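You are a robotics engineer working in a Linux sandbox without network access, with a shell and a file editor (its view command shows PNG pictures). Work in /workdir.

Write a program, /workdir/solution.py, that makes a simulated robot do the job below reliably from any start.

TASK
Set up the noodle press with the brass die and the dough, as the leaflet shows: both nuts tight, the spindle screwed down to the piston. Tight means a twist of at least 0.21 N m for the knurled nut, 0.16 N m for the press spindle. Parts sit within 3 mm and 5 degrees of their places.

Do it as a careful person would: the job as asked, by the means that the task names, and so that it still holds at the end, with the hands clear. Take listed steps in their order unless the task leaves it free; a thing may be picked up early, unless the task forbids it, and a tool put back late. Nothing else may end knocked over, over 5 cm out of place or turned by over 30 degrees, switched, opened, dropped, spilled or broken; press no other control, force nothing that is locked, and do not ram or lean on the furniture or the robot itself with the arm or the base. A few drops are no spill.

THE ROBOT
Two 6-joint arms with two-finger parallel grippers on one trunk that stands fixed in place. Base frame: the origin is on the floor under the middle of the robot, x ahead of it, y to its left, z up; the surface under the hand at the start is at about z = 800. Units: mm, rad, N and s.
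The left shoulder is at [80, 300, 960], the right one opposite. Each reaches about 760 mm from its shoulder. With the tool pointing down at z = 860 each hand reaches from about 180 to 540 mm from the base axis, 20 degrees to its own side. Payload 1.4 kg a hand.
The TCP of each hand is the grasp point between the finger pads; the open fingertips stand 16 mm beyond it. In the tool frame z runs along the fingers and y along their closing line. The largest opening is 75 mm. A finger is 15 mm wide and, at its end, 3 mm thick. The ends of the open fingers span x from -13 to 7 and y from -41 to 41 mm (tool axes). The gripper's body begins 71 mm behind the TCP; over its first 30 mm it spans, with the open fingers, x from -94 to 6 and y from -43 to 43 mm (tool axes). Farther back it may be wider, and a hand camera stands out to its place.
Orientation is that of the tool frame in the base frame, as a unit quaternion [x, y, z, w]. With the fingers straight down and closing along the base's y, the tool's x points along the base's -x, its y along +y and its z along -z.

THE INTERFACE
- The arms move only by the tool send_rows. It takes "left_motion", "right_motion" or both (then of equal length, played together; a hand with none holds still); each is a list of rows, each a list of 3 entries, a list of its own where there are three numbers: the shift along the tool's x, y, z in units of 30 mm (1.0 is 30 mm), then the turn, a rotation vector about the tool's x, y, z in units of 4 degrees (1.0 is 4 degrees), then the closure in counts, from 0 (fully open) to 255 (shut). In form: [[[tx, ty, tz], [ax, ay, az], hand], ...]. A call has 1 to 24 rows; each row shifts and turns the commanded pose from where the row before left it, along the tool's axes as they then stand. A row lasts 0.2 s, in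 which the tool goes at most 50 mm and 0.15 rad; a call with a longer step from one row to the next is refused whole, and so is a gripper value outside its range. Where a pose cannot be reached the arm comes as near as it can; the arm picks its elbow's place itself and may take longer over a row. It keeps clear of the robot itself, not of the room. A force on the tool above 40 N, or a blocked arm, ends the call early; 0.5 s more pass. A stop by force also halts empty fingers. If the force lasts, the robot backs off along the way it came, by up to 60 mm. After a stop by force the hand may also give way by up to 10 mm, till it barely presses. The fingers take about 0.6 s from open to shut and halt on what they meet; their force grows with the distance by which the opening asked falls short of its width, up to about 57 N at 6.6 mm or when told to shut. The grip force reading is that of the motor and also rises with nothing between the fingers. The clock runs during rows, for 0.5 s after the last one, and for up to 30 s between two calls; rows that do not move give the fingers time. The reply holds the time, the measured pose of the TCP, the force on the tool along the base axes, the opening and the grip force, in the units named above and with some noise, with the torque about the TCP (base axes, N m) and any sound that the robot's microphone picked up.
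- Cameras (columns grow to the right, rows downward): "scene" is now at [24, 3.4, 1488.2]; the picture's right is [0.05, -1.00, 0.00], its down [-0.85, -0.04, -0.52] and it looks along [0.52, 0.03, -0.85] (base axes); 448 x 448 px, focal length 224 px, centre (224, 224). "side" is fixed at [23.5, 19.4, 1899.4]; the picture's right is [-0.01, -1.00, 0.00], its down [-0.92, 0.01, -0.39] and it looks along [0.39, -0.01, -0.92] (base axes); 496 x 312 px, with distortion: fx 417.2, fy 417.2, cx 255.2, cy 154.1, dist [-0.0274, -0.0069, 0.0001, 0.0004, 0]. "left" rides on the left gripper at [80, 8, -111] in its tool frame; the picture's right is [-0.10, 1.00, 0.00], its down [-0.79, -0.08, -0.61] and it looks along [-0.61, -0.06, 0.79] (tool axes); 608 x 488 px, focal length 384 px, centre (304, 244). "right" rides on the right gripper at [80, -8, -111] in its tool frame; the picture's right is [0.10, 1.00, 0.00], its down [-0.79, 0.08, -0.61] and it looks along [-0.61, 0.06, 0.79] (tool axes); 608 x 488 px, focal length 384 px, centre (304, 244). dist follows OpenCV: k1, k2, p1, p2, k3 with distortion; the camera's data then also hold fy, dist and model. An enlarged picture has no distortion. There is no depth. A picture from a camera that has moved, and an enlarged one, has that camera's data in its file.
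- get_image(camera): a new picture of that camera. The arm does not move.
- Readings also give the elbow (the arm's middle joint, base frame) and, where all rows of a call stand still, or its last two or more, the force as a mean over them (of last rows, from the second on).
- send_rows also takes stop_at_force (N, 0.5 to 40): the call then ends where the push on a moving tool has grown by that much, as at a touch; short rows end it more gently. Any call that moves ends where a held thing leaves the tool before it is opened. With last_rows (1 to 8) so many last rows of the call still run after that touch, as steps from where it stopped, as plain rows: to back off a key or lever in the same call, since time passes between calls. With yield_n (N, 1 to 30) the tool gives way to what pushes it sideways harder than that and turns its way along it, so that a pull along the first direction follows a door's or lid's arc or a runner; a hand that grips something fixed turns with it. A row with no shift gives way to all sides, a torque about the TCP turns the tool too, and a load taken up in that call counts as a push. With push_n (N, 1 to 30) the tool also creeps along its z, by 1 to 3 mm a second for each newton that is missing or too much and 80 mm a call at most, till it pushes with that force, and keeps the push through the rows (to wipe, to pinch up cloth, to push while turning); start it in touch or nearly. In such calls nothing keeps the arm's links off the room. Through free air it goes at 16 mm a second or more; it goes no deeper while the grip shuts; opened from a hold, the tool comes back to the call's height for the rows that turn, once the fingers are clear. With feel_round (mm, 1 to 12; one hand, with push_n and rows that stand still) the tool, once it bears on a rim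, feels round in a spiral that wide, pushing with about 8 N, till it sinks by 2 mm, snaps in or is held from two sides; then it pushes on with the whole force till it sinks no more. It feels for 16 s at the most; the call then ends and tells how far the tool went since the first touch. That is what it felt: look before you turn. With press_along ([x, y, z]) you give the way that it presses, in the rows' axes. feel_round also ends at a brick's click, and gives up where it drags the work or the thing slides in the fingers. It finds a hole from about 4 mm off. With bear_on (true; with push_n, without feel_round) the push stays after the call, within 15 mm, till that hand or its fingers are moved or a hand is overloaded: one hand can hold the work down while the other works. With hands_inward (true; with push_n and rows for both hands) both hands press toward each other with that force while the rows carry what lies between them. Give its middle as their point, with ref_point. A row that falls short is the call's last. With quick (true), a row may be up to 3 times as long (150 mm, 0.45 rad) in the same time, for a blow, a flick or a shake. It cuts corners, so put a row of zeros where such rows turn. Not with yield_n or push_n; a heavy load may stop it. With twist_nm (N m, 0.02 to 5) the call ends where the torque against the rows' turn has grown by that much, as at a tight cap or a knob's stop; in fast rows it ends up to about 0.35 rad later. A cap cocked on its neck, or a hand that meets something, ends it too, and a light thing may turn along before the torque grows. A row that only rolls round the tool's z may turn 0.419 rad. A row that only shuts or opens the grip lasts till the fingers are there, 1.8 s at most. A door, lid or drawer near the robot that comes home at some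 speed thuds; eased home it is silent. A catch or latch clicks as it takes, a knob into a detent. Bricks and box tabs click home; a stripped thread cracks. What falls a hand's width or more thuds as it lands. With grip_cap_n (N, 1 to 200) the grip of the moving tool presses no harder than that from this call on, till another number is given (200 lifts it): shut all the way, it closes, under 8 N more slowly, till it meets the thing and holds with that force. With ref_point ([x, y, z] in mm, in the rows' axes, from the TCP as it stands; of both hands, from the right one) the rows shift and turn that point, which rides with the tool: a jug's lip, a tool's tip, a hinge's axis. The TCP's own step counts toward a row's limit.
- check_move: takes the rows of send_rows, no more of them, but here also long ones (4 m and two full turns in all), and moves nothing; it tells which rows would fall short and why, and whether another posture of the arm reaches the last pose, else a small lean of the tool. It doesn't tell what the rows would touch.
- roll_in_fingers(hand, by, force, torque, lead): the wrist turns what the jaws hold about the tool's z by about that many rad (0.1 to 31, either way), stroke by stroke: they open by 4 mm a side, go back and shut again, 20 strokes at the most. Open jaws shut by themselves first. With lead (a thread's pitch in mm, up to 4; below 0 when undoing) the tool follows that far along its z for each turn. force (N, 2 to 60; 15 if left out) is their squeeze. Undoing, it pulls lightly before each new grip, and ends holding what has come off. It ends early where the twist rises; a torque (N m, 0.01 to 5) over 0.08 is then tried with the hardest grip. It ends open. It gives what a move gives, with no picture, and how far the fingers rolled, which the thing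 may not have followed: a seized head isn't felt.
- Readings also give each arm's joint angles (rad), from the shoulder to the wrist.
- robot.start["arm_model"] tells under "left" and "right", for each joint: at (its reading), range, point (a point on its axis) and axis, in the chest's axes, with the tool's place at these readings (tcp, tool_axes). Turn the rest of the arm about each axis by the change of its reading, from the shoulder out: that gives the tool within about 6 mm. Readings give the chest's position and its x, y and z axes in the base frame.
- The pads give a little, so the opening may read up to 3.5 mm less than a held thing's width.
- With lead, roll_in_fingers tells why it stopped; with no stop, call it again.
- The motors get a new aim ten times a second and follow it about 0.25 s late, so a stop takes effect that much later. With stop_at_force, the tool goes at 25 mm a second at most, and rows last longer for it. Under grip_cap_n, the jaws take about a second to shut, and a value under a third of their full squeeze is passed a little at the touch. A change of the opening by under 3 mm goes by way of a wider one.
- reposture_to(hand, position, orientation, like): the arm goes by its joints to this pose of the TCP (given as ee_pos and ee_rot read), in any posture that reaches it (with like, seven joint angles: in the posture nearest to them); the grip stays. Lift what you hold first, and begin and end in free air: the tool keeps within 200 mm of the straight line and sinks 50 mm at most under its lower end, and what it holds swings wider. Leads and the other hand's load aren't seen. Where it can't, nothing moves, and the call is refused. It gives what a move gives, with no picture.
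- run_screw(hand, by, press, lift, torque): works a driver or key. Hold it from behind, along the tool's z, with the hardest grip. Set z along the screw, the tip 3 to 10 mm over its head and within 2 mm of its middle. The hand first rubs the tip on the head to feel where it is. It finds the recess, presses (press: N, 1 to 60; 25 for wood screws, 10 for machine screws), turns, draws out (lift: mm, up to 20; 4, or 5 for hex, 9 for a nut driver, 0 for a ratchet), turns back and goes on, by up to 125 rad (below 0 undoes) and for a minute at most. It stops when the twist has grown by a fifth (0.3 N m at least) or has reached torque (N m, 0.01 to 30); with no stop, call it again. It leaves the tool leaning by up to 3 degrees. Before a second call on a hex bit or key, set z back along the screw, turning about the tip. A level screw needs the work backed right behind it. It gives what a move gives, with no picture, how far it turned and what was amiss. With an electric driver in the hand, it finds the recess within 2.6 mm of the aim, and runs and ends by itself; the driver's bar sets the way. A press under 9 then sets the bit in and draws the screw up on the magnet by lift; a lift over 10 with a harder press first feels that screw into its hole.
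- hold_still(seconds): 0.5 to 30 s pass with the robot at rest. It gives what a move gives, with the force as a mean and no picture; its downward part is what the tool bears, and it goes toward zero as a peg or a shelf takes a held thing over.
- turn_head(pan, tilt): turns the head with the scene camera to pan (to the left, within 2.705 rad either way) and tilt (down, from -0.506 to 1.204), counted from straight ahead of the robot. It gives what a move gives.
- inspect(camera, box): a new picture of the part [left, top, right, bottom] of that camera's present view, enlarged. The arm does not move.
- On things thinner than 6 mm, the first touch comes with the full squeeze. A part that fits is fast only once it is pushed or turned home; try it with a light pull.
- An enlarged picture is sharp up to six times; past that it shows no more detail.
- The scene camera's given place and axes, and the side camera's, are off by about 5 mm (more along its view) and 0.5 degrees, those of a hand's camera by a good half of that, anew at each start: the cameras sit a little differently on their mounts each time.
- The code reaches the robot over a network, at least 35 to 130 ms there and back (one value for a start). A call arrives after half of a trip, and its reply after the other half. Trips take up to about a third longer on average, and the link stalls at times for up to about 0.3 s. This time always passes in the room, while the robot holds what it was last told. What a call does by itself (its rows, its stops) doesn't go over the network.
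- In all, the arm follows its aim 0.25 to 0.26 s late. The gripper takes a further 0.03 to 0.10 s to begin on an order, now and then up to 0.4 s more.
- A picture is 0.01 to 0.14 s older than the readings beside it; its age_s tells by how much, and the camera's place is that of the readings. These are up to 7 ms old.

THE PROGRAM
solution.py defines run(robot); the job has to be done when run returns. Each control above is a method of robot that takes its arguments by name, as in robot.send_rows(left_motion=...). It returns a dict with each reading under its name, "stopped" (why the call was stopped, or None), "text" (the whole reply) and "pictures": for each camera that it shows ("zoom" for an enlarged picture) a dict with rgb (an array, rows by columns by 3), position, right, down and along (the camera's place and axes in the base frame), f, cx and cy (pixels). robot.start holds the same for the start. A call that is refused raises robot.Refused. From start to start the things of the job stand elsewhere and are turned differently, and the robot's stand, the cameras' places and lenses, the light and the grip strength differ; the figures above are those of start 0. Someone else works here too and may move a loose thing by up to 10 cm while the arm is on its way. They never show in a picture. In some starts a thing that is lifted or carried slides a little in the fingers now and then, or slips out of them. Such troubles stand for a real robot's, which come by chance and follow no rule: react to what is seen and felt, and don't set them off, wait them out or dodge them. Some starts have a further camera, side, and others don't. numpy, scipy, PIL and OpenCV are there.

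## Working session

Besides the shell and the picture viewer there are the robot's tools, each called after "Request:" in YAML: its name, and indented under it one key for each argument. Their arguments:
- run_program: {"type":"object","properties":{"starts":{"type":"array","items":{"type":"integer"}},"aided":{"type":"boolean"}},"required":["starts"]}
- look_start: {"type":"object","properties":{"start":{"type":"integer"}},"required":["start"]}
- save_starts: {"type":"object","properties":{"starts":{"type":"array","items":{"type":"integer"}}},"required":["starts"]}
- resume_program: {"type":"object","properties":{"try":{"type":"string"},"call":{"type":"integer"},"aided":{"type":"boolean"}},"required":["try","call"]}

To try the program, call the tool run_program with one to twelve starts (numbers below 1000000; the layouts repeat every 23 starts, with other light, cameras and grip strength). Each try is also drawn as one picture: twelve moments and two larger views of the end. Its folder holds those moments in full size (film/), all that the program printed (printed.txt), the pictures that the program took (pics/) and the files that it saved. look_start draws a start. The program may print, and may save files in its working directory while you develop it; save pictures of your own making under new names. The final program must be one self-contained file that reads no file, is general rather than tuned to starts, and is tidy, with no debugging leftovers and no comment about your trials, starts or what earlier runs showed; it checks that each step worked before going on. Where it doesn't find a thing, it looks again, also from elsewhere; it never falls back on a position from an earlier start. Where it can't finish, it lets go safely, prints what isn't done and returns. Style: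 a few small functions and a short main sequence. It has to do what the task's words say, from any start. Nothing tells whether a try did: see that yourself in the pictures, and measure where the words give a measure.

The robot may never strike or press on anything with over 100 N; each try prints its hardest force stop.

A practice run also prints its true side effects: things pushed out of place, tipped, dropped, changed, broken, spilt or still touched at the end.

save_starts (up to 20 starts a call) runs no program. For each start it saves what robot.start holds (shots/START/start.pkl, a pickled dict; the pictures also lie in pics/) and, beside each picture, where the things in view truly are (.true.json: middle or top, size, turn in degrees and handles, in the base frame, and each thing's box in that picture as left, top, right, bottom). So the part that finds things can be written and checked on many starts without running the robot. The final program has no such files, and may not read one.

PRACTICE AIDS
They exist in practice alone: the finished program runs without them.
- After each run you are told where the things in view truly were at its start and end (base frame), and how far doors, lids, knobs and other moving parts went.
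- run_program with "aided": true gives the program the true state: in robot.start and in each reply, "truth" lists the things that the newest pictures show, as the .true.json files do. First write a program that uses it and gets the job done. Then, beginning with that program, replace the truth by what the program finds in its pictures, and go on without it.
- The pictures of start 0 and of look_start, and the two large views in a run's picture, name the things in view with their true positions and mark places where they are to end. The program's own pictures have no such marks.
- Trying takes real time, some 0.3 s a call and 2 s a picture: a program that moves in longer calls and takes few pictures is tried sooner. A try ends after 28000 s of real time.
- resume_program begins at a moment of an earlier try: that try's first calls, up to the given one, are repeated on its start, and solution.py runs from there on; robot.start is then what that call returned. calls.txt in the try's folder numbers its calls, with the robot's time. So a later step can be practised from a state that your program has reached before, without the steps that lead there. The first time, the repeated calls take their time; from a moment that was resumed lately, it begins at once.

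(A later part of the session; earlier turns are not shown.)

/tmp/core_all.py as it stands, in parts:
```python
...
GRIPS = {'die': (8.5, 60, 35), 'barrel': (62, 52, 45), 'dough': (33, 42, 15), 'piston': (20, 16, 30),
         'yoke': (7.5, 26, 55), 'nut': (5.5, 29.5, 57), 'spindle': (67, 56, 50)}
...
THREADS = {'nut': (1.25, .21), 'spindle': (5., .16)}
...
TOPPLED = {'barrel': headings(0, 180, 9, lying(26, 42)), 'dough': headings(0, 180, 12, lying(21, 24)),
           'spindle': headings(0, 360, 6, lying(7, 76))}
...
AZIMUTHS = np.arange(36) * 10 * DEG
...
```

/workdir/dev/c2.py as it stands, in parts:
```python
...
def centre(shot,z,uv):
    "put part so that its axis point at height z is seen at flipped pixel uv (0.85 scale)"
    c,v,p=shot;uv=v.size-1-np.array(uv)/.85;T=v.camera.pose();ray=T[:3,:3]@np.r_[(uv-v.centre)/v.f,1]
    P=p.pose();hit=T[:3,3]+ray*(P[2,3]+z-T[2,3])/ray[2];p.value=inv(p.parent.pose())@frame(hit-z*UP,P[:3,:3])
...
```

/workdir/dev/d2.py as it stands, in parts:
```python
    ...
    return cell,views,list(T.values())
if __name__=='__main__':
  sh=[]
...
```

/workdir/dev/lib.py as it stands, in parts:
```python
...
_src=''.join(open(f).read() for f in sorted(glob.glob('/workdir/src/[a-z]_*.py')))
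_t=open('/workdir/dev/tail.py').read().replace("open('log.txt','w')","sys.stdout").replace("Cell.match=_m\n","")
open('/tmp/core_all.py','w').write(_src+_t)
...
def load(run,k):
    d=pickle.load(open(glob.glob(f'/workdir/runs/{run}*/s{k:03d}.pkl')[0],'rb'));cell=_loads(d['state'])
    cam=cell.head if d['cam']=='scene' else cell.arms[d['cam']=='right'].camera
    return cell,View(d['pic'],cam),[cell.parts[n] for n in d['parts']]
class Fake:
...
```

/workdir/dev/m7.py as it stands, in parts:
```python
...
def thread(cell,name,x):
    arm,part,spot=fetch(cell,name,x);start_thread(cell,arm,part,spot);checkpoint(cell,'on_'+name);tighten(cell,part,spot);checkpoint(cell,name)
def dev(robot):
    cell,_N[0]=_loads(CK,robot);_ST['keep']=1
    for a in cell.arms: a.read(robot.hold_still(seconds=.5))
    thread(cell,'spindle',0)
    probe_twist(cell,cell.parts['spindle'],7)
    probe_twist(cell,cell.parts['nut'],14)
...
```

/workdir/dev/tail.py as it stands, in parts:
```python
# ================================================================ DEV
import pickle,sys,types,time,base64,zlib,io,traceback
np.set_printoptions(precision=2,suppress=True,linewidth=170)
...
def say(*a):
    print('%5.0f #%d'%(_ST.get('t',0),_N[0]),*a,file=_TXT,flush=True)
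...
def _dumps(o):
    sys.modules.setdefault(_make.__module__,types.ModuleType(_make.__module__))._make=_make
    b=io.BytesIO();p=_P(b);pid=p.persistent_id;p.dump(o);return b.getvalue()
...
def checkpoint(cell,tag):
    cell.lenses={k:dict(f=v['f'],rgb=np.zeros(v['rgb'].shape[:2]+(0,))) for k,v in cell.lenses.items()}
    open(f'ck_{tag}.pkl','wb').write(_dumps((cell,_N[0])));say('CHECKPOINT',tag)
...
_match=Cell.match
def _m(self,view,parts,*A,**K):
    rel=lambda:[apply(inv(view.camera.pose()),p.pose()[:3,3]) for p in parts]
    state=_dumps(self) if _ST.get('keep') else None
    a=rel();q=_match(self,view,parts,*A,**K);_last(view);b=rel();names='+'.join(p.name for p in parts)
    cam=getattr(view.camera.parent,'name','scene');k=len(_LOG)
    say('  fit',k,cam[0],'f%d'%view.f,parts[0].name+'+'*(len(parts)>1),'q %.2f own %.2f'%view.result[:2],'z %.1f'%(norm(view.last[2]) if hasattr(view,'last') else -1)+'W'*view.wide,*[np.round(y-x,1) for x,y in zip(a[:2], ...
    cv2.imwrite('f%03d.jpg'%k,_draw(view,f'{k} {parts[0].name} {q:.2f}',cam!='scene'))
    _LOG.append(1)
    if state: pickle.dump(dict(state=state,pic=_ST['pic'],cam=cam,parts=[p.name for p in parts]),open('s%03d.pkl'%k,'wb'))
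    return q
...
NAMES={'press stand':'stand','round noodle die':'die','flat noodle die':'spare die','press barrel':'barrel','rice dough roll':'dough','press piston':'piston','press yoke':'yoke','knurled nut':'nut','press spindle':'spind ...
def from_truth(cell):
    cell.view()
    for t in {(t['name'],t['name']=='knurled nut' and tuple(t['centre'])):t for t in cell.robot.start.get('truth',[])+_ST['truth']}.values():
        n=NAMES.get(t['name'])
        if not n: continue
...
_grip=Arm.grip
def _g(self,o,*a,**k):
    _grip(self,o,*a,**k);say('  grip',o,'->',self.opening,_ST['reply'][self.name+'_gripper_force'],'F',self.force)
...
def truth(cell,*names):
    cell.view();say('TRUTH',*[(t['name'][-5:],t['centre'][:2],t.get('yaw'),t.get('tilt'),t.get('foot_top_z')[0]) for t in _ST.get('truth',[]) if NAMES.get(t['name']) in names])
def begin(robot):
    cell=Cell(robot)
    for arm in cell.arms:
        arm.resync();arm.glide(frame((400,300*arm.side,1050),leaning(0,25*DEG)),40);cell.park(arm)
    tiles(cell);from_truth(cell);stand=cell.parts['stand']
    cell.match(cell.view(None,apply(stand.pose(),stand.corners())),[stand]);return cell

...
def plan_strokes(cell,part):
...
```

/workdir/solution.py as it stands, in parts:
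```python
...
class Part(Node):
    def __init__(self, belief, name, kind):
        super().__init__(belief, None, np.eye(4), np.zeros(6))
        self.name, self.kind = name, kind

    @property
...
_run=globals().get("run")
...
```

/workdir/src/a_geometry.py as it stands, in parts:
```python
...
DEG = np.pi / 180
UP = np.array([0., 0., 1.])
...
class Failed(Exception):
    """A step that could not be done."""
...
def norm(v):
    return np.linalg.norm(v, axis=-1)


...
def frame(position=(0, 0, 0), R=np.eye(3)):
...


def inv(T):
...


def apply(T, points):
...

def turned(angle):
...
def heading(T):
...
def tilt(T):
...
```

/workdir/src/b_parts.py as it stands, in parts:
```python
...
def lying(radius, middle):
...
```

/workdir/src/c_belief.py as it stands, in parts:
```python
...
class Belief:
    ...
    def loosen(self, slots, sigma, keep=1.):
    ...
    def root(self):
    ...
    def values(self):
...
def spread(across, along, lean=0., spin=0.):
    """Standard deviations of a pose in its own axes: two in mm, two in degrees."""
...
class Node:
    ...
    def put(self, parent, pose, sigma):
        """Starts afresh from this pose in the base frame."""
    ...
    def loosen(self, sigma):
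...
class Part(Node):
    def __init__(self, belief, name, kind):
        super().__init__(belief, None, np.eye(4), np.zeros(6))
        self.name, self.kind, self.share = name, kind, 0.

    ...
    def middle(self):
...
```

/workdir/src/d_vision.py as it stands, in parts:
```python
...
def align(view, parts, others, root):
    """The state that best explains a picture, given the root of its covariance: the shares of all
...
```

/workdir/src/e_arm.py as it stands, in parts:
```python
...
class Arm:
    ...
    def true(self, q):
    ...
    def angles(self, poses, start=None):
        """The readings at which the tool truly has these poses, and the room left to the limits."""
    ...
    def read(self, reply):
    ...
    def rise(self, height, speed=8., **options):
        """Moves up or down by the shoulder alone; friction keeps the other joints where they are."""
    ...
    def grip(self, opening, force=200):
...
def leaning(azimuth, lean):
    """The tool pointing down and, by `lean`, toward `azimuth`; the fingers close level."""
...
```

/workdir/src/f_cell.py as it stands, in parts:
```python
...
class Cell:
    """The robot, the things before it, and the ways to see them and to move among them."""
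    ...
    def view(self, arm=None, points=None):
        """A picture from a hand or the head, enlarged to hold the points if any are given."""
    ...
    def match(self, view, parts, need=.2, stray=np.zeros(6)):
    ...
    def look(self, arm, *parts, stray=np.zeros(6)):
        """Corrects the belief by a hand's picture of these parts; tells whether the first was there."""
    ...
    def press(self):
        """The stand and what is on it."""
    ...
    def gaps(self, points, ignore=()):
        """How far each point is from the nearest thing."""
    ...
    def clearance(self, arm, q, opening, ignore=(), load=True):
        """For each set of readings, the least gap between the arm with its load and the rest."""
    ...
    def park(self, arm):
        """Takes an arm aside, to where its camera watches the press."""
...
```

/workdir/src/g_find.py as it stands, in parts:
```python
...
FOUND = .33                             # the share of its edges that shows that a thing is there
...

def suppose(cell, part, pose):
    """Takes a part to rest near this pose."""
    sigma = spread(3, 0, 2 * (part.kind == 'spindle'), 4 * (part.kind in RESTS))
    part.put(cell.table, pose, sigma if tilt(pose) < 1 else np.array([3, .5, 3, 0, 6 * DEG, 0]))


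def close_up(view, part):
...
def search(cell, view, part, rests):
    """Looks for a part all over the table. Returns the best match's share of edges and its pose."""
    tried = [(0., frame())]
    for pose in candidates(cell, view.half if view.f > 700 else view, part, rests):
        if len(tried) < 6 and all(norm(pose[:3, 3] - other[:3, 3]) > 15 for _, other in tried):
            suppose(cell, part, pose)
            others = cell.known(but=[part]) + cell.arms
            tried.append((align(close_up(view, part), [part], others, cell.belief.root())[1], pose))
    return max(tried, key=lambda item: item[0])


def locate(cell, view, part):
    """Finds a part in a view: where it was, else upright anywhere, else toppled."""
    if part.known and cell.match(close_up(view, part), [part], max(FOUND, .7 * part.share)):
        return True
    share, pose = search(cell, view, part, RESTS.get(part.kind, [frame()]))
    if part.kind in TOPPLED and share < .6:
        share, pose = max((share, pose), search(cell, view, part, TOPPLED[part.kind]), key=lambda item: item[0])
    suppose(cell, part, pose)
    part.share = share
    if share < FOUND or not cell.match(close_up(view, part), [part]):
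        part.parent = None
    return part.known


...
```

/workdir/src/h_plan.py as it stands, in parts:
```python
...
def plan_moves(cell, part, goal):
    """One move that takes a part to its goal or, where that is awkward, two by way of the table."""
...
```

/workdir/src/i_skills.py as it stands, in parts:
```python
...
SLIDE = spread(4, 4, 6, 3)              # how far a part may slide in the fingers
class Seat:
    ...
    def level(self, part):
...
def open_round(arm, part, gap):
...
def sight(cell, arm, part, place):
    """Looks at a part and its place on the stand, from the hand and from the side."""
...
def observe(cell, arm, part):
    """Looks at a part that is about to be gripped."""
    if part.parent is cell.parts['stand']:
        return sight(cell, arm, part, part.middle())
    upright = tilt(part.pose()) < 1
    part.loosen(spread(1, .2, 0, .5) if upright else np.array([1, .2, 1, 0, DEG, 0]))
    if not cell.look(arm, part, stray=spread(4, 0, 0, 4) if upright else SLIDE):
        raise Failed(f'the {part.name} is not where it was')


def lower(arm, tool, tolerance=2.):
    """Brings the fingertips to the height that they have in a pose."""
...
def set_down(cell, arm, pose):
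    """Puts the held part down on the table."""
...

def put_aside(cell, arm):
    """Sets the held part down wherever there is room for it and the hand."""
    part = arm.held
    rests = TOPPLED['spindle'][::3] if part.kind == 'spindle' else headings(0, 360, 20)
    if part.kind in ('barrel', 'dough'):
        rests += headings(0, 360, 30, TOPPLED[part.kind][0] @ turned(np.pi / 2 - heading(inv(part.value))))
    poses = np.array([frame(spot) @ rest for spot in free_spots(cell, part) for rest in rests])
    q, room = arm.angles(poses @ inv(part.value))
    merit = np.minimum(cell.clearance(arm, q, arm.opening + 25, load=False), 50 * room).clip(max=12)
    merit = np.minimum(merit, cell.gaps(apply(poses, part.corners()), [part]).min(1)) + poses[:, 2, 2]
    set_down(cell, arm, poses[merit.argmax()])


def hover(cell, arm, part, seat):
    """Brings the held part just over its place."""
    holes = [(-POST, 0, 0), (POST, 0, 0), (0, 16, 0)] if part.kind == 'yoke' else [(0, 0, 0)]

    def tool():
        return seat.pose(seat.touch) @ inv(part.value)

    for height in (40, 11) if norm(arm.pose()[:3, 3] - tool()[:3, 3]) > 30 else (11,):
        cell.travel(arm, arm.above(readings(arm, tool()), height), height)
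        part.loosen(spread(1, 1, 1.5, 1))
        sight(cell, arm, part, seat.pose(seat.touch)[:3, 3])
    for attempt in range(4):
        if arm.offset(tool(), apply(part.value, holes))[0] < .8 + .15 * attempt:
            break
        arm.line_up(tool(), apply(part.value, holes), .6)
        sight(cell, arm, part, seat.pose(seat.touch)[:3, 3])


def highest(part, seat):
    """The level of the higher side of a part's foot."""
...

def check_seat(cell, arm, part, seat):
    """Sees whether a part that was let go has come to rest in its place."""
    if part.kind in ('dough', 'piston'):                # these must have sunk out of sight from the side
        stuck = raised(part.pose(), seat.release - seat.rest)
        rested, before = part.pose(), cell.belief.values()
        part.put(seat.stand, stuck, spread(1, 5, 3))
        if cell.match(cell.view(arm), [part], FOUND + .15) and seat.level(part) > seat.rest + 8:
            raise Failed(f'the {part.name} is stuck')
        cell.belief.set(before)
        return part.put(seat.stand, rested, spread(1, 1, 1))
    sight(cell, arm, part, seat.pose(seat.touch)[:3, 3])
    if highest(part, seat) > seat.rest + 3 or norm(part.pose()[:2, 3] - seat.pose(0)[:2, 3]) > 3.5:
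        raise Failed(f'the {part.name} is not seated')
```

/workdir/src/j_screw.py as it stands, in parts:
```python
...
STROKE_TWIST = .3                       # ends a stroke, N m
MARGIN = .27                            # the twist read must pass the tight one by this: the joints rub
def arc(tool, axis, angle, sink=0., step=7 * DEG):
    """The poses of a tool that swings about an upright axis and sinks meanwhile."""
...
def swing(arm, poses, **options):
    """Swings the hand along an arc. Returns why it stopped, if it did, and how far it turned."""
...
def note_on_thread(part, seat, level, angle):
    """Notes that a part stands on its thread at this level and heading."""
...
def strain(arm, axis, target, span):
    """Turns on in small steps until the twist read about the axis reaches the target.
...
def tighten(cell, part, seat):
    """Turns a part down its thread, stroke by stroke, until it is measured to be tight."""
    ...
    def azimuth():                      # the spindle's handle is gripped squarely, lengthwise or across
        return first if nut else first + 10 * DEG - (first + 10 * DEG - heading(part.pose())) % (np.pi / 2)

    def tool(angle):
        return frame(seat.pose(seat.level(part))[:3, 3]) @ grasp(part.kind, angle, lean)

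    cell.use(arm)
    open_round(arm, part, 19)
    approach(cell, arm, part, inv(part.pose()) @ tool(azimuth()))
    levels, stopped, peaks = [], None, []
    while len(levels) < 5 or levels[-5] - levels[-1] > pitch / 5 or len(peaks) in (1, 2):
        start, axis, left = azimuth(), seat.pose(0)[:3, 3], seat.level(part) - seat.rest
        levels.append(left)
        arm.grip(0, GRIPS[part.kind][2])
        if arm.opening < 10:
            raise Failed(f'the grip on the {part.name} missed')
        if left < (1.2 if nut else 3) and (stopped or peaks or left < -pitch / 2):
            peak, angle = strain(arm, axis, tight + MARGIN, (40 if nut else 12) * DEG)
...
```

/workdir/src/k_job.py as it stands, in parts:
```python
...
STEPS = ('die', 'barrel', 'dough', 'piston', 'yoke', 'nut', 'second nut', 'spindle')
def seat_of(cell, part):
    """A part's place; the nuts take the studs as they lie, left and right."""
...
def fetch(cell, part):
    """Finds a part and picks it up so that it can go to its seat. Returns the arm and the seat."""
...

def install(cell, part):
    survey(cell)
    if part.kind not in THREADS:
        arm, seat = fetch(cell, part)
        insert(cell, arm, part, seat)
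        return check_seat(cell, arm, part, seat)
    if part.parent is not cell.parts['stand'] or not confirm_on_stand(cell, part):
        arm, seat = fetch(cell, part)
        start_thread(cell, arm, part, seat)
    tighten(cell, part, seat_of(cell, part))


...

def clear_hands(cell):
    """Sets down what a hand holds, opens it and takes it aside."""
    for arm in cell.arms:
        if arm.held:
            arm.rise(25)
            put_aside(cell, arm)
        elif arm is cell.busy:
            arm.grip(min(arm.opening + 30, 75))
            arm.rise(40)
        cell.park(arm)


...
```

```bash
cd /workdir; python3 - <<'E'
def sub(p,*pairs):
    s=open(p).read()
    for a,b in pairs:
        if isinstance(a,tuple):
            i=s.index(a[0]);j=s.index(a[1],i) if a[1] else len(s);s=s[:i]+b+s[j:]
        else:
            assert a in s,(p,a);s=s.replace(a,b)
    open(p,'w').write(s)
open('dev/ed.py','w').write('''def sub(p,*pairs):
    p='/workdir/'+p;s=open(p).read()
    for a,b in pairs:
        if isinstance(a,tuple):
            i=s.index(a[0]);j=s.index(a[1],i) if a[1] else len(s);s=s[:i]+b+s[j:]
        else:
            assert a in s,(p,a);s=s.replace(a,b)
    open(p,'w').write(s)
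''')
sub('src/i_skills.py',
(('def put_aside','def hover'),'''def put_aside(cell, arm):
    """Sets the held part down, upright or on its side, wherever there is room for it and the hand."""
    part = arm.held
    lean = np.arctan2(-part.value[0, 2], -part.value[2, 2])
    leans = [lean] * (part.kind != 'spindle') + [lean - np.pi / 2] * (part.kind in TOPPLED)
    turns = [leaning(azimuth, lean) @ part.value[:3, :3] for lean in leans for azimuth in AZIMUTHS[::2]]
    poses = np.array([frame(spot - (part.corners() @ R[2]).min() * UP, R)
                      for spot in free_spots(cell, part) for R in turns])
    q, room = arm.angles(poses @ inv(part.value))
    merit = np.min([cell.clearance(arm, q, arm.opening + 25, load=False), 50 * room.clip(max=.25),
                    cell.gaps(apply(poses, part.corners()), [part]).min(1)], 0)
    set_down(cell, arm, poses[(merit + 3 * poses[:, 2, 2]).argmax()])
    part.parent = None


'''),
(('\n\ndef check_seat',None),''),
("""    if not cell.look(arm, part, stray=spread(4, 0, 0, 4) if upright else SLIDE):
        raise""","""    if not cell.look(arm, part, stray=spread(4, 0, 0, 4) if upright else SLIDE):
        part.missed.append(part.middle())
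        part.parent = None
        raise"""))
sub('src/c_belief.py',("self.name, self.kind, self.share = name, kind, 0.","self.name, self.kind = name, kind\n        self.share, self.missed = 0., []    # how well it matched when found; where a hand missed it"))
sub('src/g_find.py',
("""            tried.append((align(close_up(view, part), [part], others, cell.belief.root())[1], pose))
""","""            share = align(close_up(view, part), [part], others, cell.belief.root())[1]
            tried.append((share * .7 ** sum(norm(part.middle() - spot) < 20 for spot in part.missed), pose))
"""),
("""    if part.known and cell.match(close_up(view, part), [part], max(FOUND, .7 * part.share)):
        return True
""","""    before = part.value
    if part.known:
        part.loosen(spread(.5, 0, 0, .3) * (tilt(part.pose()) < 1))
        if cell.match(close_up(view, part), [part], max(FOUND, .7 * part.share)):
            return True
"""),
("""    suppose(cell, part, pose)
    part.share = share
""","""    if part.kind == 'stand' and before[:3, 0] @ pose[:3, 0] < 0:     # keep its ends apart
        pose = pose @ turned(np.pi)
    suppose(cell, part, pose)
    part.share = share
"""))
sub('src/j_screw.py',
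(("    levels, stopped, peaks = [], None, []",None),'''    lefts, stopped, strained = [], None, 0
    for stroke in range(60):
        start, axis, left = azimuth(), seat.pose(0)[:3, 3], seat.level(part) - seat.rest
        down, peak = left < .5 + pitch / 2, 0.
        lefts.append(left)
        if not down and stroke > 7 and lefts[-8] - left < pitch / 4:
            break
        arm.grip(0, GRIPS[part.kind][2])
        if arm.opening < 10:
            raise Failed(f'the grip on the {part.name} missed')
        if stopped or (down and stroke > 3 and lefts[-4] - left < pitch / 10):
            peak, angle = strain(arm, axis, tight + MARGIN, (40 if nut else 12) * DEG)
            stopped, strained = None, strained + down
        else:
            poses = arc(tool(start), axis, last - start, pitch * (start - last) / (2 * np.pi),
                        (3.5 if left < .2 + pitch / 3 else 7) * DEG)
            stopped, angle = swing(arm, poses, free=False, twist_nm=STROKE_TWIST)
        open_round(arm, part, 19)
        if peak >= tight + MARGIN * (1 if strained < 3 else .6):
            if not down:
                break
            return arm.rise(35, 12)
        note_on_thread(part, seat, seat.level(part) + pitch * angle / (2 * np.pi), heading(part.pose()) + angle)
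        swing(arm, arc(tool(start + angle), axis, azimuth() - start - angle))
        sight(cell, arm, part, part.middle())
        lower(arm, tool(azimuth()), 3)
    raise Failed(f'the {part.name} does not go down tight')
'''))
sub('src/k_job.py',
(('def install(','def clear_hands'),'''def in_place(cell, part):
    """Looks from both sides and from above whether a part is in its seat or on its thread."""
    if part.parent is not cell.parts['stand']:
        return False
    if part.kind == 'dough':            # let go deep in the barrel; the piston's level will bear it out
        return True
    for arm in cell.arms:
        cell.park(arm)
    corners, seat = apply(part.pose(), part.corners()), seat_of(cell, part)
    views = [cell.view(arm, np.r_[corners - 25, corners + 25]) for arm in (None, *cell.arms)]
    if max(cell.match(view, [part, *cell.press()], stray=SLIDE) for view in views) < FOUND:
        part.parent = None
        return False
    top = seat.touch if part.kind in THREADS else seat.rest
    return highest(part, seat) < top + 3 and norm(part.pose()[:2, 3] - seat.pose(0)[:2, 3]) < 3.5


def install(cell, part):
    """Brings one part to its place, from wherever it is, and screws it tight if it has a thread."""
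    if not in_place(cell, part):
        survey(cell)
        arm, seat = fetch(cell, part)
        (start_thread if part.kind in THREADS else insert)(cell, arm, part, seat)
        if part.kind not in THREADS and not in_place(cell, part):
            raise Failed(f'the {part.name} is not seated')
    if part.kind in THREADS:
        tighten(cell, part, seat_of(cell, part))


'''))
s=open('dev/tail.py').read()
s=s[:s.index('def begin(robot)')]
s=s.replace("NAMES={","NAMES={'leaflet':'leaflet',").replace("import pickle,","_print=print\nimport pickle,")
s=s.replace("def _m(self,view,parts,*A,**K):\n","def _m(self,view,parts,*A,**K):\n    if _ST.get('quiet'): q=_match(self,view,parts,*A,**K);view.tries=[];return q\n")
s=s.replace("if state: pickle.dump(dict(state=state,pic=_ST['pic']","if state: pickle.dump(dict(state=state,pic=dict(rgb=view.rgb,f=view.f,cx=view.centre[0]+.5,cy=view.centre[1]+.5)")
s=s.replace("def _g(self,o,*a,**k):","def _g(self,o,*a,**k):")
s=s.replace("    cell.view();say('TRUTH'","    if 'truth' not in _ST: return\n    cell.view();say('TRUTH'")
s+='''
def print(*a,**k):
    if 'file' in k: return _print(*a,**k)
    _print(*a,**k);say('PRINT',*a)
def wrap(name,before=None,after=None):
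    f=globals()[name]
    def g(*a,**k):
        if before: before(*a,**k)
        r=f(*a,**k)
        if after: after(r,*a,**k)
        return r
    globals()[name]=g
def _off(cell,part):
    s=seat_of(cell,part);return (inv(s.pose(0))@part.pose())[:3,3].round(1),'tilt %.1f'%(tilt(part.pose())/DEG)
wrap('swing',after=lambda r,arm,poses,**k:'twist_nm' in k and say('  swing',len(poses),'did',round(r[1]/DEG),'M %.2f'%arm.torque[2],'STOP' if r[0] else ''))
wrap('strain',after=lambda r,arm,*a:say('STRAIN %.2f after %.0f'%(r[0],r[1]/DEG),arm.opening))
wrap('plan_strokes',after=lambda r,*a:say('STROKES',r[0].name,np.array(r[1:])/DEG))
wrap('plan_moves',after=lambda r,cell,part,goal:say('PLAN',part.name,*['%.2f %s %d'%(m.merit,m.arm.name,round(180-tilt(m.hold)/DEG)) for m in r],r[0].goal[:3,3].round() if len(r)>1 else ''))
wrap('in_place',after=lambda r,cell,part:part.parent is cell.parts['stand'] and say('PLACE',part.name,r,*_off(cell,part)))
wrap('install',before=lambda cell,part:checkpoint(cell,'%s_%d'%(part.name.replace(' ','_'),_N[0])),after=lambda r,cell,part:(say('DONE',part.name,*_off(cell,part)),truth(cell,part.kind)))
wrap('note_on_thread',before=lambda part,seat,level,angle:say('  level %.2f'%level))
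wrap('put_aside',before=lambda cell,arm:say('ASIDE',arm.held.name))
wrap('look_around',before=lambda cell,part:say('LOOK AROUND',part.name))
_survey=survey;_mosaic=Cell.mosaic;_search=search
def _mo(self):
    v=_mosaic(self);pic=lambda v:dict(rgb=v.rgb,f=v.f,cx=v.centre[0]+.5,cy=v.centre[1]+.5);k=_ST['mo']=_ST.get('mo',-1)+1
    cv2.imwrite('mosaic%d.jpg'%k,v.rgb[...,::-1])
    if not k: pickle.dump(dict(state=_dumps(self),pic=pic(v),wide=pic(self.view())),open('mosaic.pkl','wb'))
    return v
Cell.mosaic=_mo
def search(cell,view,part,rests):
    r=_search(cell,view,part,rests);_ST.setdefault('found',[]).append('%s %d %s'%(part.name,r[0]*100,r[1][:2,3].round().astype(int)));return r
def survey(cell):
    _ST['quiet']=1;_ST['found']=[];t=time.process_time()
    try: _survey(cell)
    finally: _ST['quiet']=0;say('SURVEY %.0fs'%(time.process_time()-t),*_ST['found'],'unknown',[p.name for p in cell.parts.values() if not p.known])
'''
open('dev/tail.py','w').write(s)
open('dev/m8.py','w').write("def dev(robot): _run(robot)\n")
E
cat > dev/p1.py <<'E'
from lib import *
import json
def things(s):
    th={}
    for f in glob.glob(f'/workdir/shots/{s}/pics/*.true.json'):
        for t in json.load(open(f))['things']: th[t['name'],tuple(t['centre'])]=t
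    return list(th.values())
def world(s):
    st=pickle.load(open(f'/workdir/shots/{s}/start.pkl','rb'));rb=Fake(st);rb.turn_head=lambda **k:1;rb.get_image=lambda camera:st
    cell=Cell(rb);_ST['truth']=things(s);cell.view=lambda:0;from_truth(cell)
    for t in _ST['truth']:
        if NAMES.get(t['name'])=='dough' and t['tilt']>45: cell.parts['dough'].put(cell.table,frame((*t['centre'][:2],800))@turned(t['yaw']*DEG)@lying(21,24),np.zeros(6))
    return cell
if __name__=='__main__':
  plan_moves.__globals__['say']=lambda *a:0
  for s in map(int,sys.argv[1:]):
    cell=world(s);out=[];t=time.time()
    for n in STEPS:
        p=cell.parts[n]
        if not p.known: out.append('?');continue
        seat=seat_of(cell,p)
        try: out.append(n[:3]+' '+'+'.join('%d%s%d'%(m.merit*100,m.arm.name[0],round(180-tilt(m.hold)/DEG)) for m in plan_moves(cell,p,seat.pose(seat.release))))
        except Failed as e: out.append('FAIL')
        p.put(cell.parts['stand'],seat.pose(seat.rest),np.zeros(6))
        if p.kind in THREADS:
            try: a,l,f,e=plan_strokes(cell,p);out[-1]+='(%s%d,%d)'%(a.name[0],round(l/DEG),round((f-e)/DEG))
            except Failed: out[-1]+='(FAIL)'
    print(s,*out,'%.0fs'%(time.time()-t),flush=True)
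E
cd dev; (OMP_NUM_THREADS=1 python3 p1.py 0 1 2 3 4 5 6 7 8 9 > /tmp/a.txt 2>&1 &  OMP_NUM_THREADS=1 python3 p1.py 10 11 12 13 14 15 16 17 18 19 > /tmp/b.txt 2>&1; wait); cat /tmp/a.txt /tmp/b.txt
```

```text
0 die 71l28 bar 98l20 ? pis 97l28 yok 96r28 nut 80r41(r41,90) sec 93l41(l35,120) spi 77r52(l41,90) 8s
1 die 63l28 bar 98l20 dou 79r52 pis 97l28 yok 90l28 nut 99r10+81l41(l35,90) sec 95l35(l28,120) spi 61r60(l41,90) 12s
2 die 71l28 bar 98r20 dou 97l28 pis 97l28 yok 82l41 nut 81l35(l52,120) sec 93r41(r35,120) spi 79r46(r41,90) 7s
3 die 71l28 bar 97l28 dou 88l28 pis 97l28 yok 98r20 nut 95r35(r41,120) sec 85l46(l41,120) spi 86r60(r41,90) 9s
4 die 71l28 bar 97l28 dou 97l28 pis 97l28 yok 75r28 nut 92r46(r35,120) sec 82l35(l52,120) spi 85r60(r41,90) 7s
5 die 71l28 bar 95l35 dou 95l35 pis 95l35 yok 80l41 FAIL(r60,40) sec 82l35(r46,120) spi 71r60(l60,90) 12s
6 die 71l28 bar 97l28 dou 98r20 pis 95l35 yok 95r28 nut 92l46(l46,120) sec 65r41(r41,120) spi 86r60(r41,90) 9s
7 die 99l10+71r28 bar 89l52 dou 89l52 pis 97r28 yok 85r46 nut 63r46(r46,60) sec 93r41(r41,120) spi 77r52(r52,90) 12s
8 die 58l28 bar 97l28 dou 97l28 pis 97l28 yok 82r28 nut 93r41(r35,120) sec 67r41(r41,90) spi 79r46(r41,90) 8s
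9 die 97l28+71r28 bar 97r28 dou 98r20 pis 98r20 yok 96r28 nut 85r46(r41,120) sec 91r28(r35,120) spi 81r41(r41,90) 11s
10 die 14l46 bar 93l41 dou 92l46 pis 93r41 yok 85r46 nut 65r46(r52,90) sec 76l46(l46,90) spi 71r68(l68,90) 10s
11 die 71r28 bar 95l35 dou 92r46 pis 97r28 yok 89r28 nut 73r35(l46,120) sec 89r46(r41,120) spi 79r46(r46,90) 8s
12 die 63l28 bar 97l28 dou 95l28 pis 97l28 yok 92l35 nut 81r41(r60,120) sec 81l41(l41,90) spi 71r68(l52,90) 9s
13 die 71l28 bar 98r20 dou 97l28 pis 98r20 yok 98r20 nut 92l46(l41,120) sec 93r41(r35,120) spi 81r41(r41,90) 7s
14 die 71l28 bar 97l28 dou 95l35 pis 95l35 yok 85l46 nut 82l35(l52,120) sec 65l46(r60,90) spi 58r68(l52,90) 7s
15 die 71r28 bar 98r20 FAIL pis 93l41 yok 91r28 nut 95r35(r35,120) sec 76r41(r41,90) spi 80r60(r41,90) 14s
16 die 71l28 bar 98l20 dou 97l28 pis 97l28 yok 84r35 nut 92r46(l35,120) sec 66l41(l41,90) spi 75r60(l41,90) 8s
17 die 71l28 bar 97l28 dou 95l35 pis 95l35 yok 94r35 nut 82l35(l46,120) sec 87r46(r41,120) spi 75r60(r46,90) 8s
18 die 71l28 bar 98l20 dou 97l28 pis 97l28 yok 90l41 nut 82l35(l46,120) sec 84r46(r46,120) spi 71r68(l46,90) 7s
19 die 53l28 bar 98l20 dou 97l28 pis 98l20 yok 97r20 nut 93r41(r35,120) sec 93l41(l35,120) spi 72r41(l41,90) 10s
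```

```bash
cd /workdir; ls; wc -l src/* dev/*.py; cat build.py
```

```text
build.py
dev
kin.py
lg.sh
mont.py
pics
runs
shots
solution.py
src
start0
v
   190 src/a_geometry.py
   104 src/b_parts.py
    86 src/c_belief.py
   233 src/d_vision.py
   259 src/e_arm.py
   174 src/f_cell.py
   110 src/g_find.py
   104 src/h_plan.py
   168 src/i_skills.py
   108 src/j_screw.py
   105 src/k_job.py
    39 dev/base0.py
    19 dev/c1.py
    23 dev/c2.py
    30 dev/c3.py
    24 dev/c4.py
    12 dev/c5.py
     7 dev/c6.py
     3 dev/c7.py
    14 dev/c8.py
    10 dev/c9.py
     8 dev/d1.py
    22 dev/d2.py
    20 dev/d3.py
    22 dev/e1.py
    26 dev/e2.py
    36 dev/e3.py
    30 dev/e4.py
     8 dev/ed.py
    11 dev/j1.py
    10 dev/j2.py
    24 dev/kin0.py
    45 dev/lib.py
    29 dev/m1.py
    22 dev/m2.py
     5 dev/m3.py
    61 dev/m4.py
    19 dev/m5.py
    40 dev/m6.py
    49 dev/m7.py
     1 dev/m8.py
    28 dev/p1.py
     1 dev/p2.py
    45 dev/sim.py
     7 dev/t1.py
    12 dev/t2.py
    36 dev/t3.py
    16 dev/t4.py
    17 dev/t5.py
   139 dev/tail.py
   129 dev/vis0.py
  2740 total
import sys,glob,base64,zlib
# build.py [dev-main.py [checkpoint.pkl]]
s=''.join(open(f).read() for f in sorted(glob.glob('/workdir/src/[a-z]_*.py')))
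if len(sys.argv)>1:
    s+='\n_run=globals().get("run")\n'+open('/workdir/dev/tail.py').read()
    if len(sys.argv)>2: s+='CK=zlib.decompress(base64.b64decode(%r))\n'%base64.b64encode(zlib.compress(open(sys.argv[2],'rb').read()))
    s+=open(sys.argv[1]).read()
else: s=''.join(l for l in s.splitlines(True) if not any(w in l for w in('view.tries','self.tries','view.result')))
compile(s,'solution.py','exec');open('/workdir/solution.py','w').write(s)
```

```bash
cd /workdir; cat src/a_geometry.py src/b_parts.py src/c_belief.py
```

```text
"""Sets up the noodle press: die, barrel, dough, piston, yoke, both nuts, spindle.

Every part has a small solid model. Its edges are matched in the pictures, and one Kalman
filter holds the poses of the parts together with the errors of the arms and the cameras.
The top of the press is too high for an upright tool, so the hands lean and turn the nuts
and the spindle in strokes about the thread's own axis.  Units: mm, rad, N.
"""
from collections import namedtuple
from functools import cached_property

import cv2
import numpy as np
from scipy.linalg import block_diag
from scipy.spatial import ConvexHull
from scipy.spatial.transform import Rotation

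DEG = np.pi / 180
UP = np.array([0., 0., 1.])
TABLE = 800.
ORIGIN = np.array([400., 0., 900.])     # twists are taken about this point


class Failed(Exception):
    """A step that could not be done."""


# ---------------------------------------------------------------- frames

def norm(v):
    return np.linalg.norm(v, axis=-1)


def rot(vector):
    return Rotation.from_rotvec(vector).as_matrix()


def rotvec(R):
    return Rotation.from_matrix(R).as_rotvec()


def frame(position=(0, 0, 0), R=np.eye(3)):
    T = np.eye(4)
    T[:3, :3], T[:3, 3] = R, position
    return T


def inv(T):
    return np.linalg.inv(T)


def apply(T, points):
    return np.asarray(points, float) @ np.swapaxes(T[..., :3, :3], -1, -2) + \
        (T[:3, 3] if T.ndim == 2 else T[:, None, :3, 3])


def turned(angle):
    return frame(R=rot(angle * UP))


def raised(T, height):
    return frame(height * UP) @ T


def heading(T):
    return np.arctan2(T[1, 0], T[0, 0])


def tilt(T):
    return np.arccos(np.clip(T[2, 2], -1, 1))


def between(A, B, share):
    turn = rotvec(B[:3, :3] @ A[:3, :3].T)
    return frame(A[:3, 3] + share * (B[:3, 3] - A[:3, 3]), rot(share * turn) @ A[:3, :3])


# ---------------------------------------------------------------- solids

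def ring(x, radius, z):
    """Points and tangents along a level circle."""
    t = np.linspace(0, 2 * np.pi, 56 if radius > 10 else 20, endpoint=False)
    return np.c_[x + radius * np.cos(t), radius * np.sin(t), z + 0 * t,
                 -np.sin(t), np.cos(t), 0 * t]


def line(a, b):
    """Points and tangents along a straight edge."""
    a, step = np.array(a, float), np.subtract(b, a)
    count = int(np.clip(norm(step) / 3, 3, 24))
    share = np.arange(1, count + 1)[:, None] / (count + 1)
    return np.c_[a + share * step, np.tile(step / norm(step), (count, 1))]


def cylinder_span(x, radius, start, way):
    """Where rays enter and leave an endless upright cylinder."""
    p, d = start[:, :2] - (x, 0), way[:, :2]
    a, b = (d * d).sum(1) + 1e-12, (p * d).sum(1)
    half = np.sqrt(np.maximum(b * b - a * ((p * p).sum(1) - radius ** 2), 0))
    return (-b - half) / a, (-b + half) / a


class Solid:
    """A convex body within planes and, if it has a radius, a cylinder; it may have bores."""

    def __init__(self, colour, planes, corners, outline, radius=0, x=0, bores=()):
        self.colour, self.planes, self.corners = colour, np.array(planes, float), corners
        self.outline, self.radius, self.x, self.bores = outline, radius, x, bores

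    def edges(self, eye):
        if not self.radius:
            return self.outline
        dx, dy = eye[0] - self.x, eye[1]
        side = np.arccos(min(1, self.radius / np.hypot(dx, dy)))
        low, high = self.corners[:, 2].min(), self.corners[:, 2].max()
        feet = [(self.x + self.radius * np.cos(t), self.radius * np.sin(t))
                for t in np.arctan2(dy, dx) + np.array([side, -side])]
        return self.outline + [line((*p, low), (*p, high)) for p in feet if high - low > 3]

    def blocks(self, start, way, length):
        rate = way @ self.planes[:, :3].T + 1e-12
        t = -(start @ self.planes[:, :3].T + self.planes[:, 3] + .05) / rate
        enter = np.where(rate < 0, t, 0).max(1).clip(0)
        leave = np.minimum(np.where(rate > 0, t, 1e4).min(1), length)
        if self.radius:
            first, last = cylinder_span(self.x, self.radius - .05, start, way)
            enter, leave = np.maximum(enter, first), np.minimum(leave, last)
        hit = leave - enter > .3
        for x, radius in self.bores:
            first, last = cylinder_span(x, radius + .05, start, way)
            hit &= (first > enter + .2) | (last < leave - .2)
        return hit

    def distance(self, points):
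        depth = points @ self.planes[:, :3].T + self.planes[:, 3]
        if self.radius:
            side = norm(points[..., :2] - (self.x, 0)) - self.radius
            depth = np.stack([depth.max(-1), side], -1)
        else:
            low, high = self.corners.min(0), self.corners.max(0)
            boxed = norm(np.maximum(np.maximum(low - points, points - high), 0))
            return np.where(boxed > 0, np.maximum(boxed, depth.max(-1)), depth.max(-1))
        return norm(depth.clip(0)) + depth.max(-1).clip(max=0)


class Bar(Solid):
    """A box with rounded edges; only its silhouette shows."""

    def __init__(self, colour, half, height, rounding):
        core = np.subtract(half, rounding)
        self.middle, self.rounding = height * UP, rounding
        outline = plate(colour, [core[:2]], height - core[2], height + core[2]).outline
        outline += [line(self.middle + core * (x, y, -1), self.middle + core * (x, y, 1))
                    for x in (-1, 1) for y in (-1, 1)]
        body = plate(colour, [core[:2] + rounding / 2], *height + np.array([-1, 1]) * (core[2] + rounding / 2))
        super().__init__(colour, body.planes, body.corners, outline)

    def edges(self, eye):
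        found = []
        for edge in self.outline:
            outward = np.sign(edge[0, :3] - self.middle) * (1 - abs(edge[0, 3:]))
            normal = np.cross(edge[0, 3:], edge[0, :3] - eye)
            normal *= np.sign(normal @ outward) / norm(normal)
            if (normal * outward > -1e-6).all():
                found.append(edge + np.r_[self.rounding * normal, 0, 0, 0])
        return found


def tube(colour, radius, low, high, bore=0, x=0, rims=(0, 1)):
    levels = [(low, high)[i] for i in rims]
    outline = [ring(x, r, z) for r in (radius, bore) if r for z in levels]
    corners = np.vstack([ring(x, radius, z)[::4, :3] for z in (low, high)])
    return Solid(colour, [(0, 0, 1, -high), (0, 0, -1, low)], corners, outline,
                 radius, x, [(x, bore)] if bore else [])


def plate(colour, quarter, low, high, bores=(), rims=(0, 1)):
    """A prism whose plan is the given quarter, mirrored both ways."""
    q = np.array(quarter, float)
    plan = np.r_[q, q[::-1] * (-1, 1), -q, q[::-1] * (1, -1)]
    levels = [(low, high)[i] for i in rims]
    outline = [ring(x, r, z) for x, r in bores for z in levels]
    for a, b in zip(plan, np.roll(plan, -1, 0)):
        outline += [line((*a, z), (*b, z)) for z in levels]
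    return hull(colour, [(*p, z) for p in plan for z in (low, high)], outline, bores)


def hull(colour, corners, outline=(), bores=()):
    planes = np.unique(ConvexHull(corners).equations.round(6), axis=0)
    return Solid(colour, planes, np.array(corners, float), list(outline), bores=bores)


# ---------------------------------------------------------------- the parts

POST, SHELF, SHOULDER, STUD = 68., 85., 174.3, 190.     # the stand: post distance and heights
FACE = [(-210, -96, 0), (210, -96, 0), (210, 55, 265), (-210, 55, 265)]     # of the leaflet


def cup(colour):
    return [tube(colour, 30, 6, 21, 27.7, rims=[1]), tube(colour, 30, 6, 9, rims=[0]),
            tube(colour, 23.5, 1.5, 6, rims=[]), tube(colour, 22.2, 0, 1.5, rims=[0])]


SHAPES = {
    'stand': [plate('green', [(89.3, 64.3)], 0, 15.8, rims=[1]),
              plate('green', [(80.8, 13.6), (20, 35.9)], SHELF - 7.5, SHELF, [(0, 24)])]
    + [solid for x in (-POST, POST) for solid in (
        tube('any', 6.95, 16, SHELF - 7.5, x=x, rims=[0]),
        tube('any', 6.95, SHELF, SHOULDER, x=x),
        tube('any', 3.8, SHOULDER, STUD, x=x, rims=[]))],
    'die': cup('brass'),
    'spare die': cup('any'),
    'barrel': [tube('any', 26, 0, 85, 22.9)],
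    'dough': [tube('any', 21, 3, 45), tube('any', 18, 0, 48)],
    'piston': [tube('blue', 22, 2, 14), tube('blue', 8, 14, 33.5), tube('blue', 20, 0, 2, rims=[])],
    'yoke': [plate('green', [(80.9, 13.9)], 0, 7.9, [(-POST, 4.8), (POST, 4.8)]),
             tube('brass', 13, 7.9, 18, 7.5)],
    'nut': [tube('black', 14.6, 5, 16, rims=[0]), tube('black', 13.9, 16, 16.8, 4.1, rims=[1]),
            tube('black', 10, 0, 5, rims=[])],
    'spindle': [Bar('red', (28, 8, 8), 76, 2.5), tube('any', 5.3, 0, 68, rims=[])],
    'block': [plate('wood', [(40, 40)], 0, 12, rims=[1]), tube('wood', 18, 12, 45, 7.4)],
    'board': [plate('wood', [(35, 35)], 0, 8, rims=[1])],
    'leaflet': [hull('any', [(x, y, z) for x in (-210, 210) for y, z in ((-96, 0), (55, 265), (96, 0))],
                     [line(a, b) for a, b in zip(FACE, np.roll(FACE, 1, 0))])],
    'trunk': [plate('black', [(385, 172)], -100, 48)]
    + [hull('black', [(side * 300 + x, y, z) for x in (-60, 60) for y in (0, -135) for z in (0, 210)])
       for side in (-1, 1)],
}

# How to hold a part: the fingertips' height on it, its width there, the squeeze.
GRIPS = {'die': (8.5, 60, 35), 'barrel': (62, 52, 45), 'dough': (33, 42, 15), 'piston': (20, 16, 30),
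         'yoke': (7.5, 26, 55), 'nut': (5.5, 29.5, 57), 'spindle': (67, 56, 50)}

# Where a part goes, as heights on the stand: of its foot at first touch, at release and at rest.
FLOOR = SHELF + 3
SEATS = {'die': (SHELF, SHELF - 6, SHELF - 6), 'barrel': (SHELF + 15, FLOOR, FLOOR),
         'dough': (FLOOR + 85, FLOOR + 55, FLOOR), 'piston': (FLOOR + 85, FLOOR + 66, FLOOR + 48),
         'yoke': (STUD, SHOULDER, SHOULDER), 'nut': (STUD, STUD - 2, SHOULDER + 8),
         'spindle': (SHOULDER + 18, SHOULDER + 16, FLOOR + 82)}

# A thread's pitch, and the twist in N m that counts as tight.
THREADS = {'nut': (1.25, .21), 'spindle': (5., .16)}


def headings(first, last, step, pose=np.eye(4)):
    return [turned(angle * DEG) @ pose for angle in range(first, last, step)]


def lying(radius, middle):
    return frame((0, middle, radius), rot([np.pi / 2, 0, 0]))


# The ways in which things may rest on the table, apart from upright and round.
RESTS = {'stand': headings(0, 180, 5), 'yoke': headings(0, 180, 4), 'leaflet': headings(-130, -50, 2),
         'block': headings(0, 90, 6), 'board': headings(0, 90, 6), 'spindle': headings(0, 180, 9)}
TOPPLED = {'barrel': headings(0, 180, 9, lying(26, 42)), 'dough': headings(0, 180, 12, lying(21, 24)),
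           'spindle': headings(0, 360, 6, lying(7, 76))}

TIP = np.array([6.5, 0, 15.5])      # the fingers' lowest corner when the tool leans

# A finger in sections: tool z, near and far tool x, thickness.
FINGER = [(15.5, 6.5, -3, 3), (-8, 7, -23, 9), (-46, 8, -48, 26), (-70, 8, -92, 26)]


def hand_solids(opening):
    solids = [hull('black', [(x, y, z) for x in (8, -94) for y in (-62, 62) for z in (-62, -100)]),
              tube('black', 38, -250, -100, x=-42, rims=[])]
    for side in (-1, 1):
        for pair in zip(FINGER, FINGER[1:]):
            solids.append(hull('black', [(x, side * (opening / 2 + y), z)
                                         for z, near, far, thick in pair
                                         for x in (near + .7, far - .7) for y in (-.7, thick + .7)]))
    return solids


def finger_outline(opening):
    """The fingers' edges as the hand's own camera sees them."""
    inner = [(-8.3, 0, 13.1), (-25.2, 0, -10.4), (-46.2, 0, -42.4)]
    outer = [(6.3, 2.6, 13.1), (6.3, 7.1, -12.2), (6.3, 15.7, -32.4)]
    edges = [line(*(np.add(pair, (0, opening / 2, 0)) * (1, side, 1)))
             for side in (-1, 1) for run in (inner, outer) for pair in zip(run, run[1:])]
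    return [hull('black', np.r_[np.eye(3), [(0, 0, 0)]] - 500 * UP, edges)]


def hand_balls(opening, side):
    """Balls (x, y, z, radius) that fill the hand, its camera and its wrist."""
    levels = np.array([14, 8, 1, -8, -18, -30, -44, -58])
    near, far, thick = (np.interp(-levels, -np.array(FINGER)[:, 0], column)
                        for column in np.array(FINGER).T[1:])
    balls = [np.c_[x, way * (opening + thick) / 2, levels, thick / 2]
             for way in (-1, 1) for x in (near - thick / 2, far + thick / 2)]
    balls += [[(x, y, -84, 23)] for x in (-74, -12) for y in (-42, 0, 42)]
    return np.vstack(balls + [[(80, 8 * side, -114, 28), (45, 0, -120, 16), (-42, 0, -135, 45),
                               (55, 0, -72, 12), (32, 0, -40, 8)]])


# ---------------------------------------------------------------- what is known, and how well

class Belief:
    """One Gaussian over the values of all blocks (poses and arm errors)."""

    def __init__(self):
        self.blocks, self.cov = [], np.zeros((0, 0))

    def add(self, block, sigma):
        block.slots = np.arange(len(sigma)) + len(self.cov)
        self.blocks.append(block)
        self.cov = block_diag(self.cov, np.diag(np.square(sigma)))

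    def loosen(self, slots, sigma, keep=1.):
        self.cov[slots] *= np.reshape(keep, (-1, 1))
        self.cov[:, slots] *= keep
        self.cov[slots, slots] += np.square(sigma)

    def root(self):
        scale = np.sqrt(np.diag(self.cov)) + 1e-12
        values, vectors = np.linalg.eigh(self.cov / np.outer(scale, scale))
        return scale[:, None] * (vectors * np.sqrt(values.clip(0)))[:, values > 1e-10]

    def values(self):
        return [block.value for block in self.blocks]

    def set(self, values, change=None):
        for block, value in zip(self.blocks, values):
            block.value = value if change is None else block.changed(value, change[block.slots])


def spread(across, along, lean=0., spin=0.):
    """Standard deviations of a pose in its own axes: two in mm, two in degrees."""
    return np.array([across, across, along, lean * DEG, lean * DEG, spin * DEG])


class Node:
    """An uncertain pose, given in the frame of its parent."""

    def __init__(self, belief, parent, value, sigma):
        self.belief, self.parent, self.value = belief, parent, value
        belief.add(self, sigma)

    @staticmethod
    def changed(value, change):
        return value @ frame(change[:3], rot(change[3:]))

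    def pose(self):
        return self.parent.pose() @ self.value if self.parent else self.value

    def jacobian(self):
        J = self.parent.jacobian() if self.parent else np.zeros((6, len(self.belief.cov)))
        T = self.pose()
        R = T[:3, :3]
        J[:, self.slots] = np.block([[R, np.cross(R.T, ORIGIN - T[:3, 3]).T], [0 * R, R]])
        return J

    def put(self, parent, pose, sigma):
        """Starts afresh from this pose in the base frame."""
        self.parent, self.value = parent, inv(parent.pose()) @ pose
        self.belief.loosen(self.slots, sigma, keep=0.)

    def loosen(self, sigma):
        self.belief.loosen(self.slots, sigma)


class Part(Node):
    def __init__(self, belief, name, kind):
        super().__init__(belief, None, np.eye(4), np.zeros(6))
        self.name, self.kind = name, kind
        self.share, self.missed = 0., []    # how well it matched when found; where a hand missed it

    @property
    def solids(self):
        return SHAPES[self.kind]

    @property
    def known(self):
        return self.parent is not None

    def corners(self):
        return np.vstack([solid.corners for solid in self.solids])

    def middle(self):
        return apply(self.pose(), (self.corners().min(0) + self.corners().max(0)) / 2)
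```

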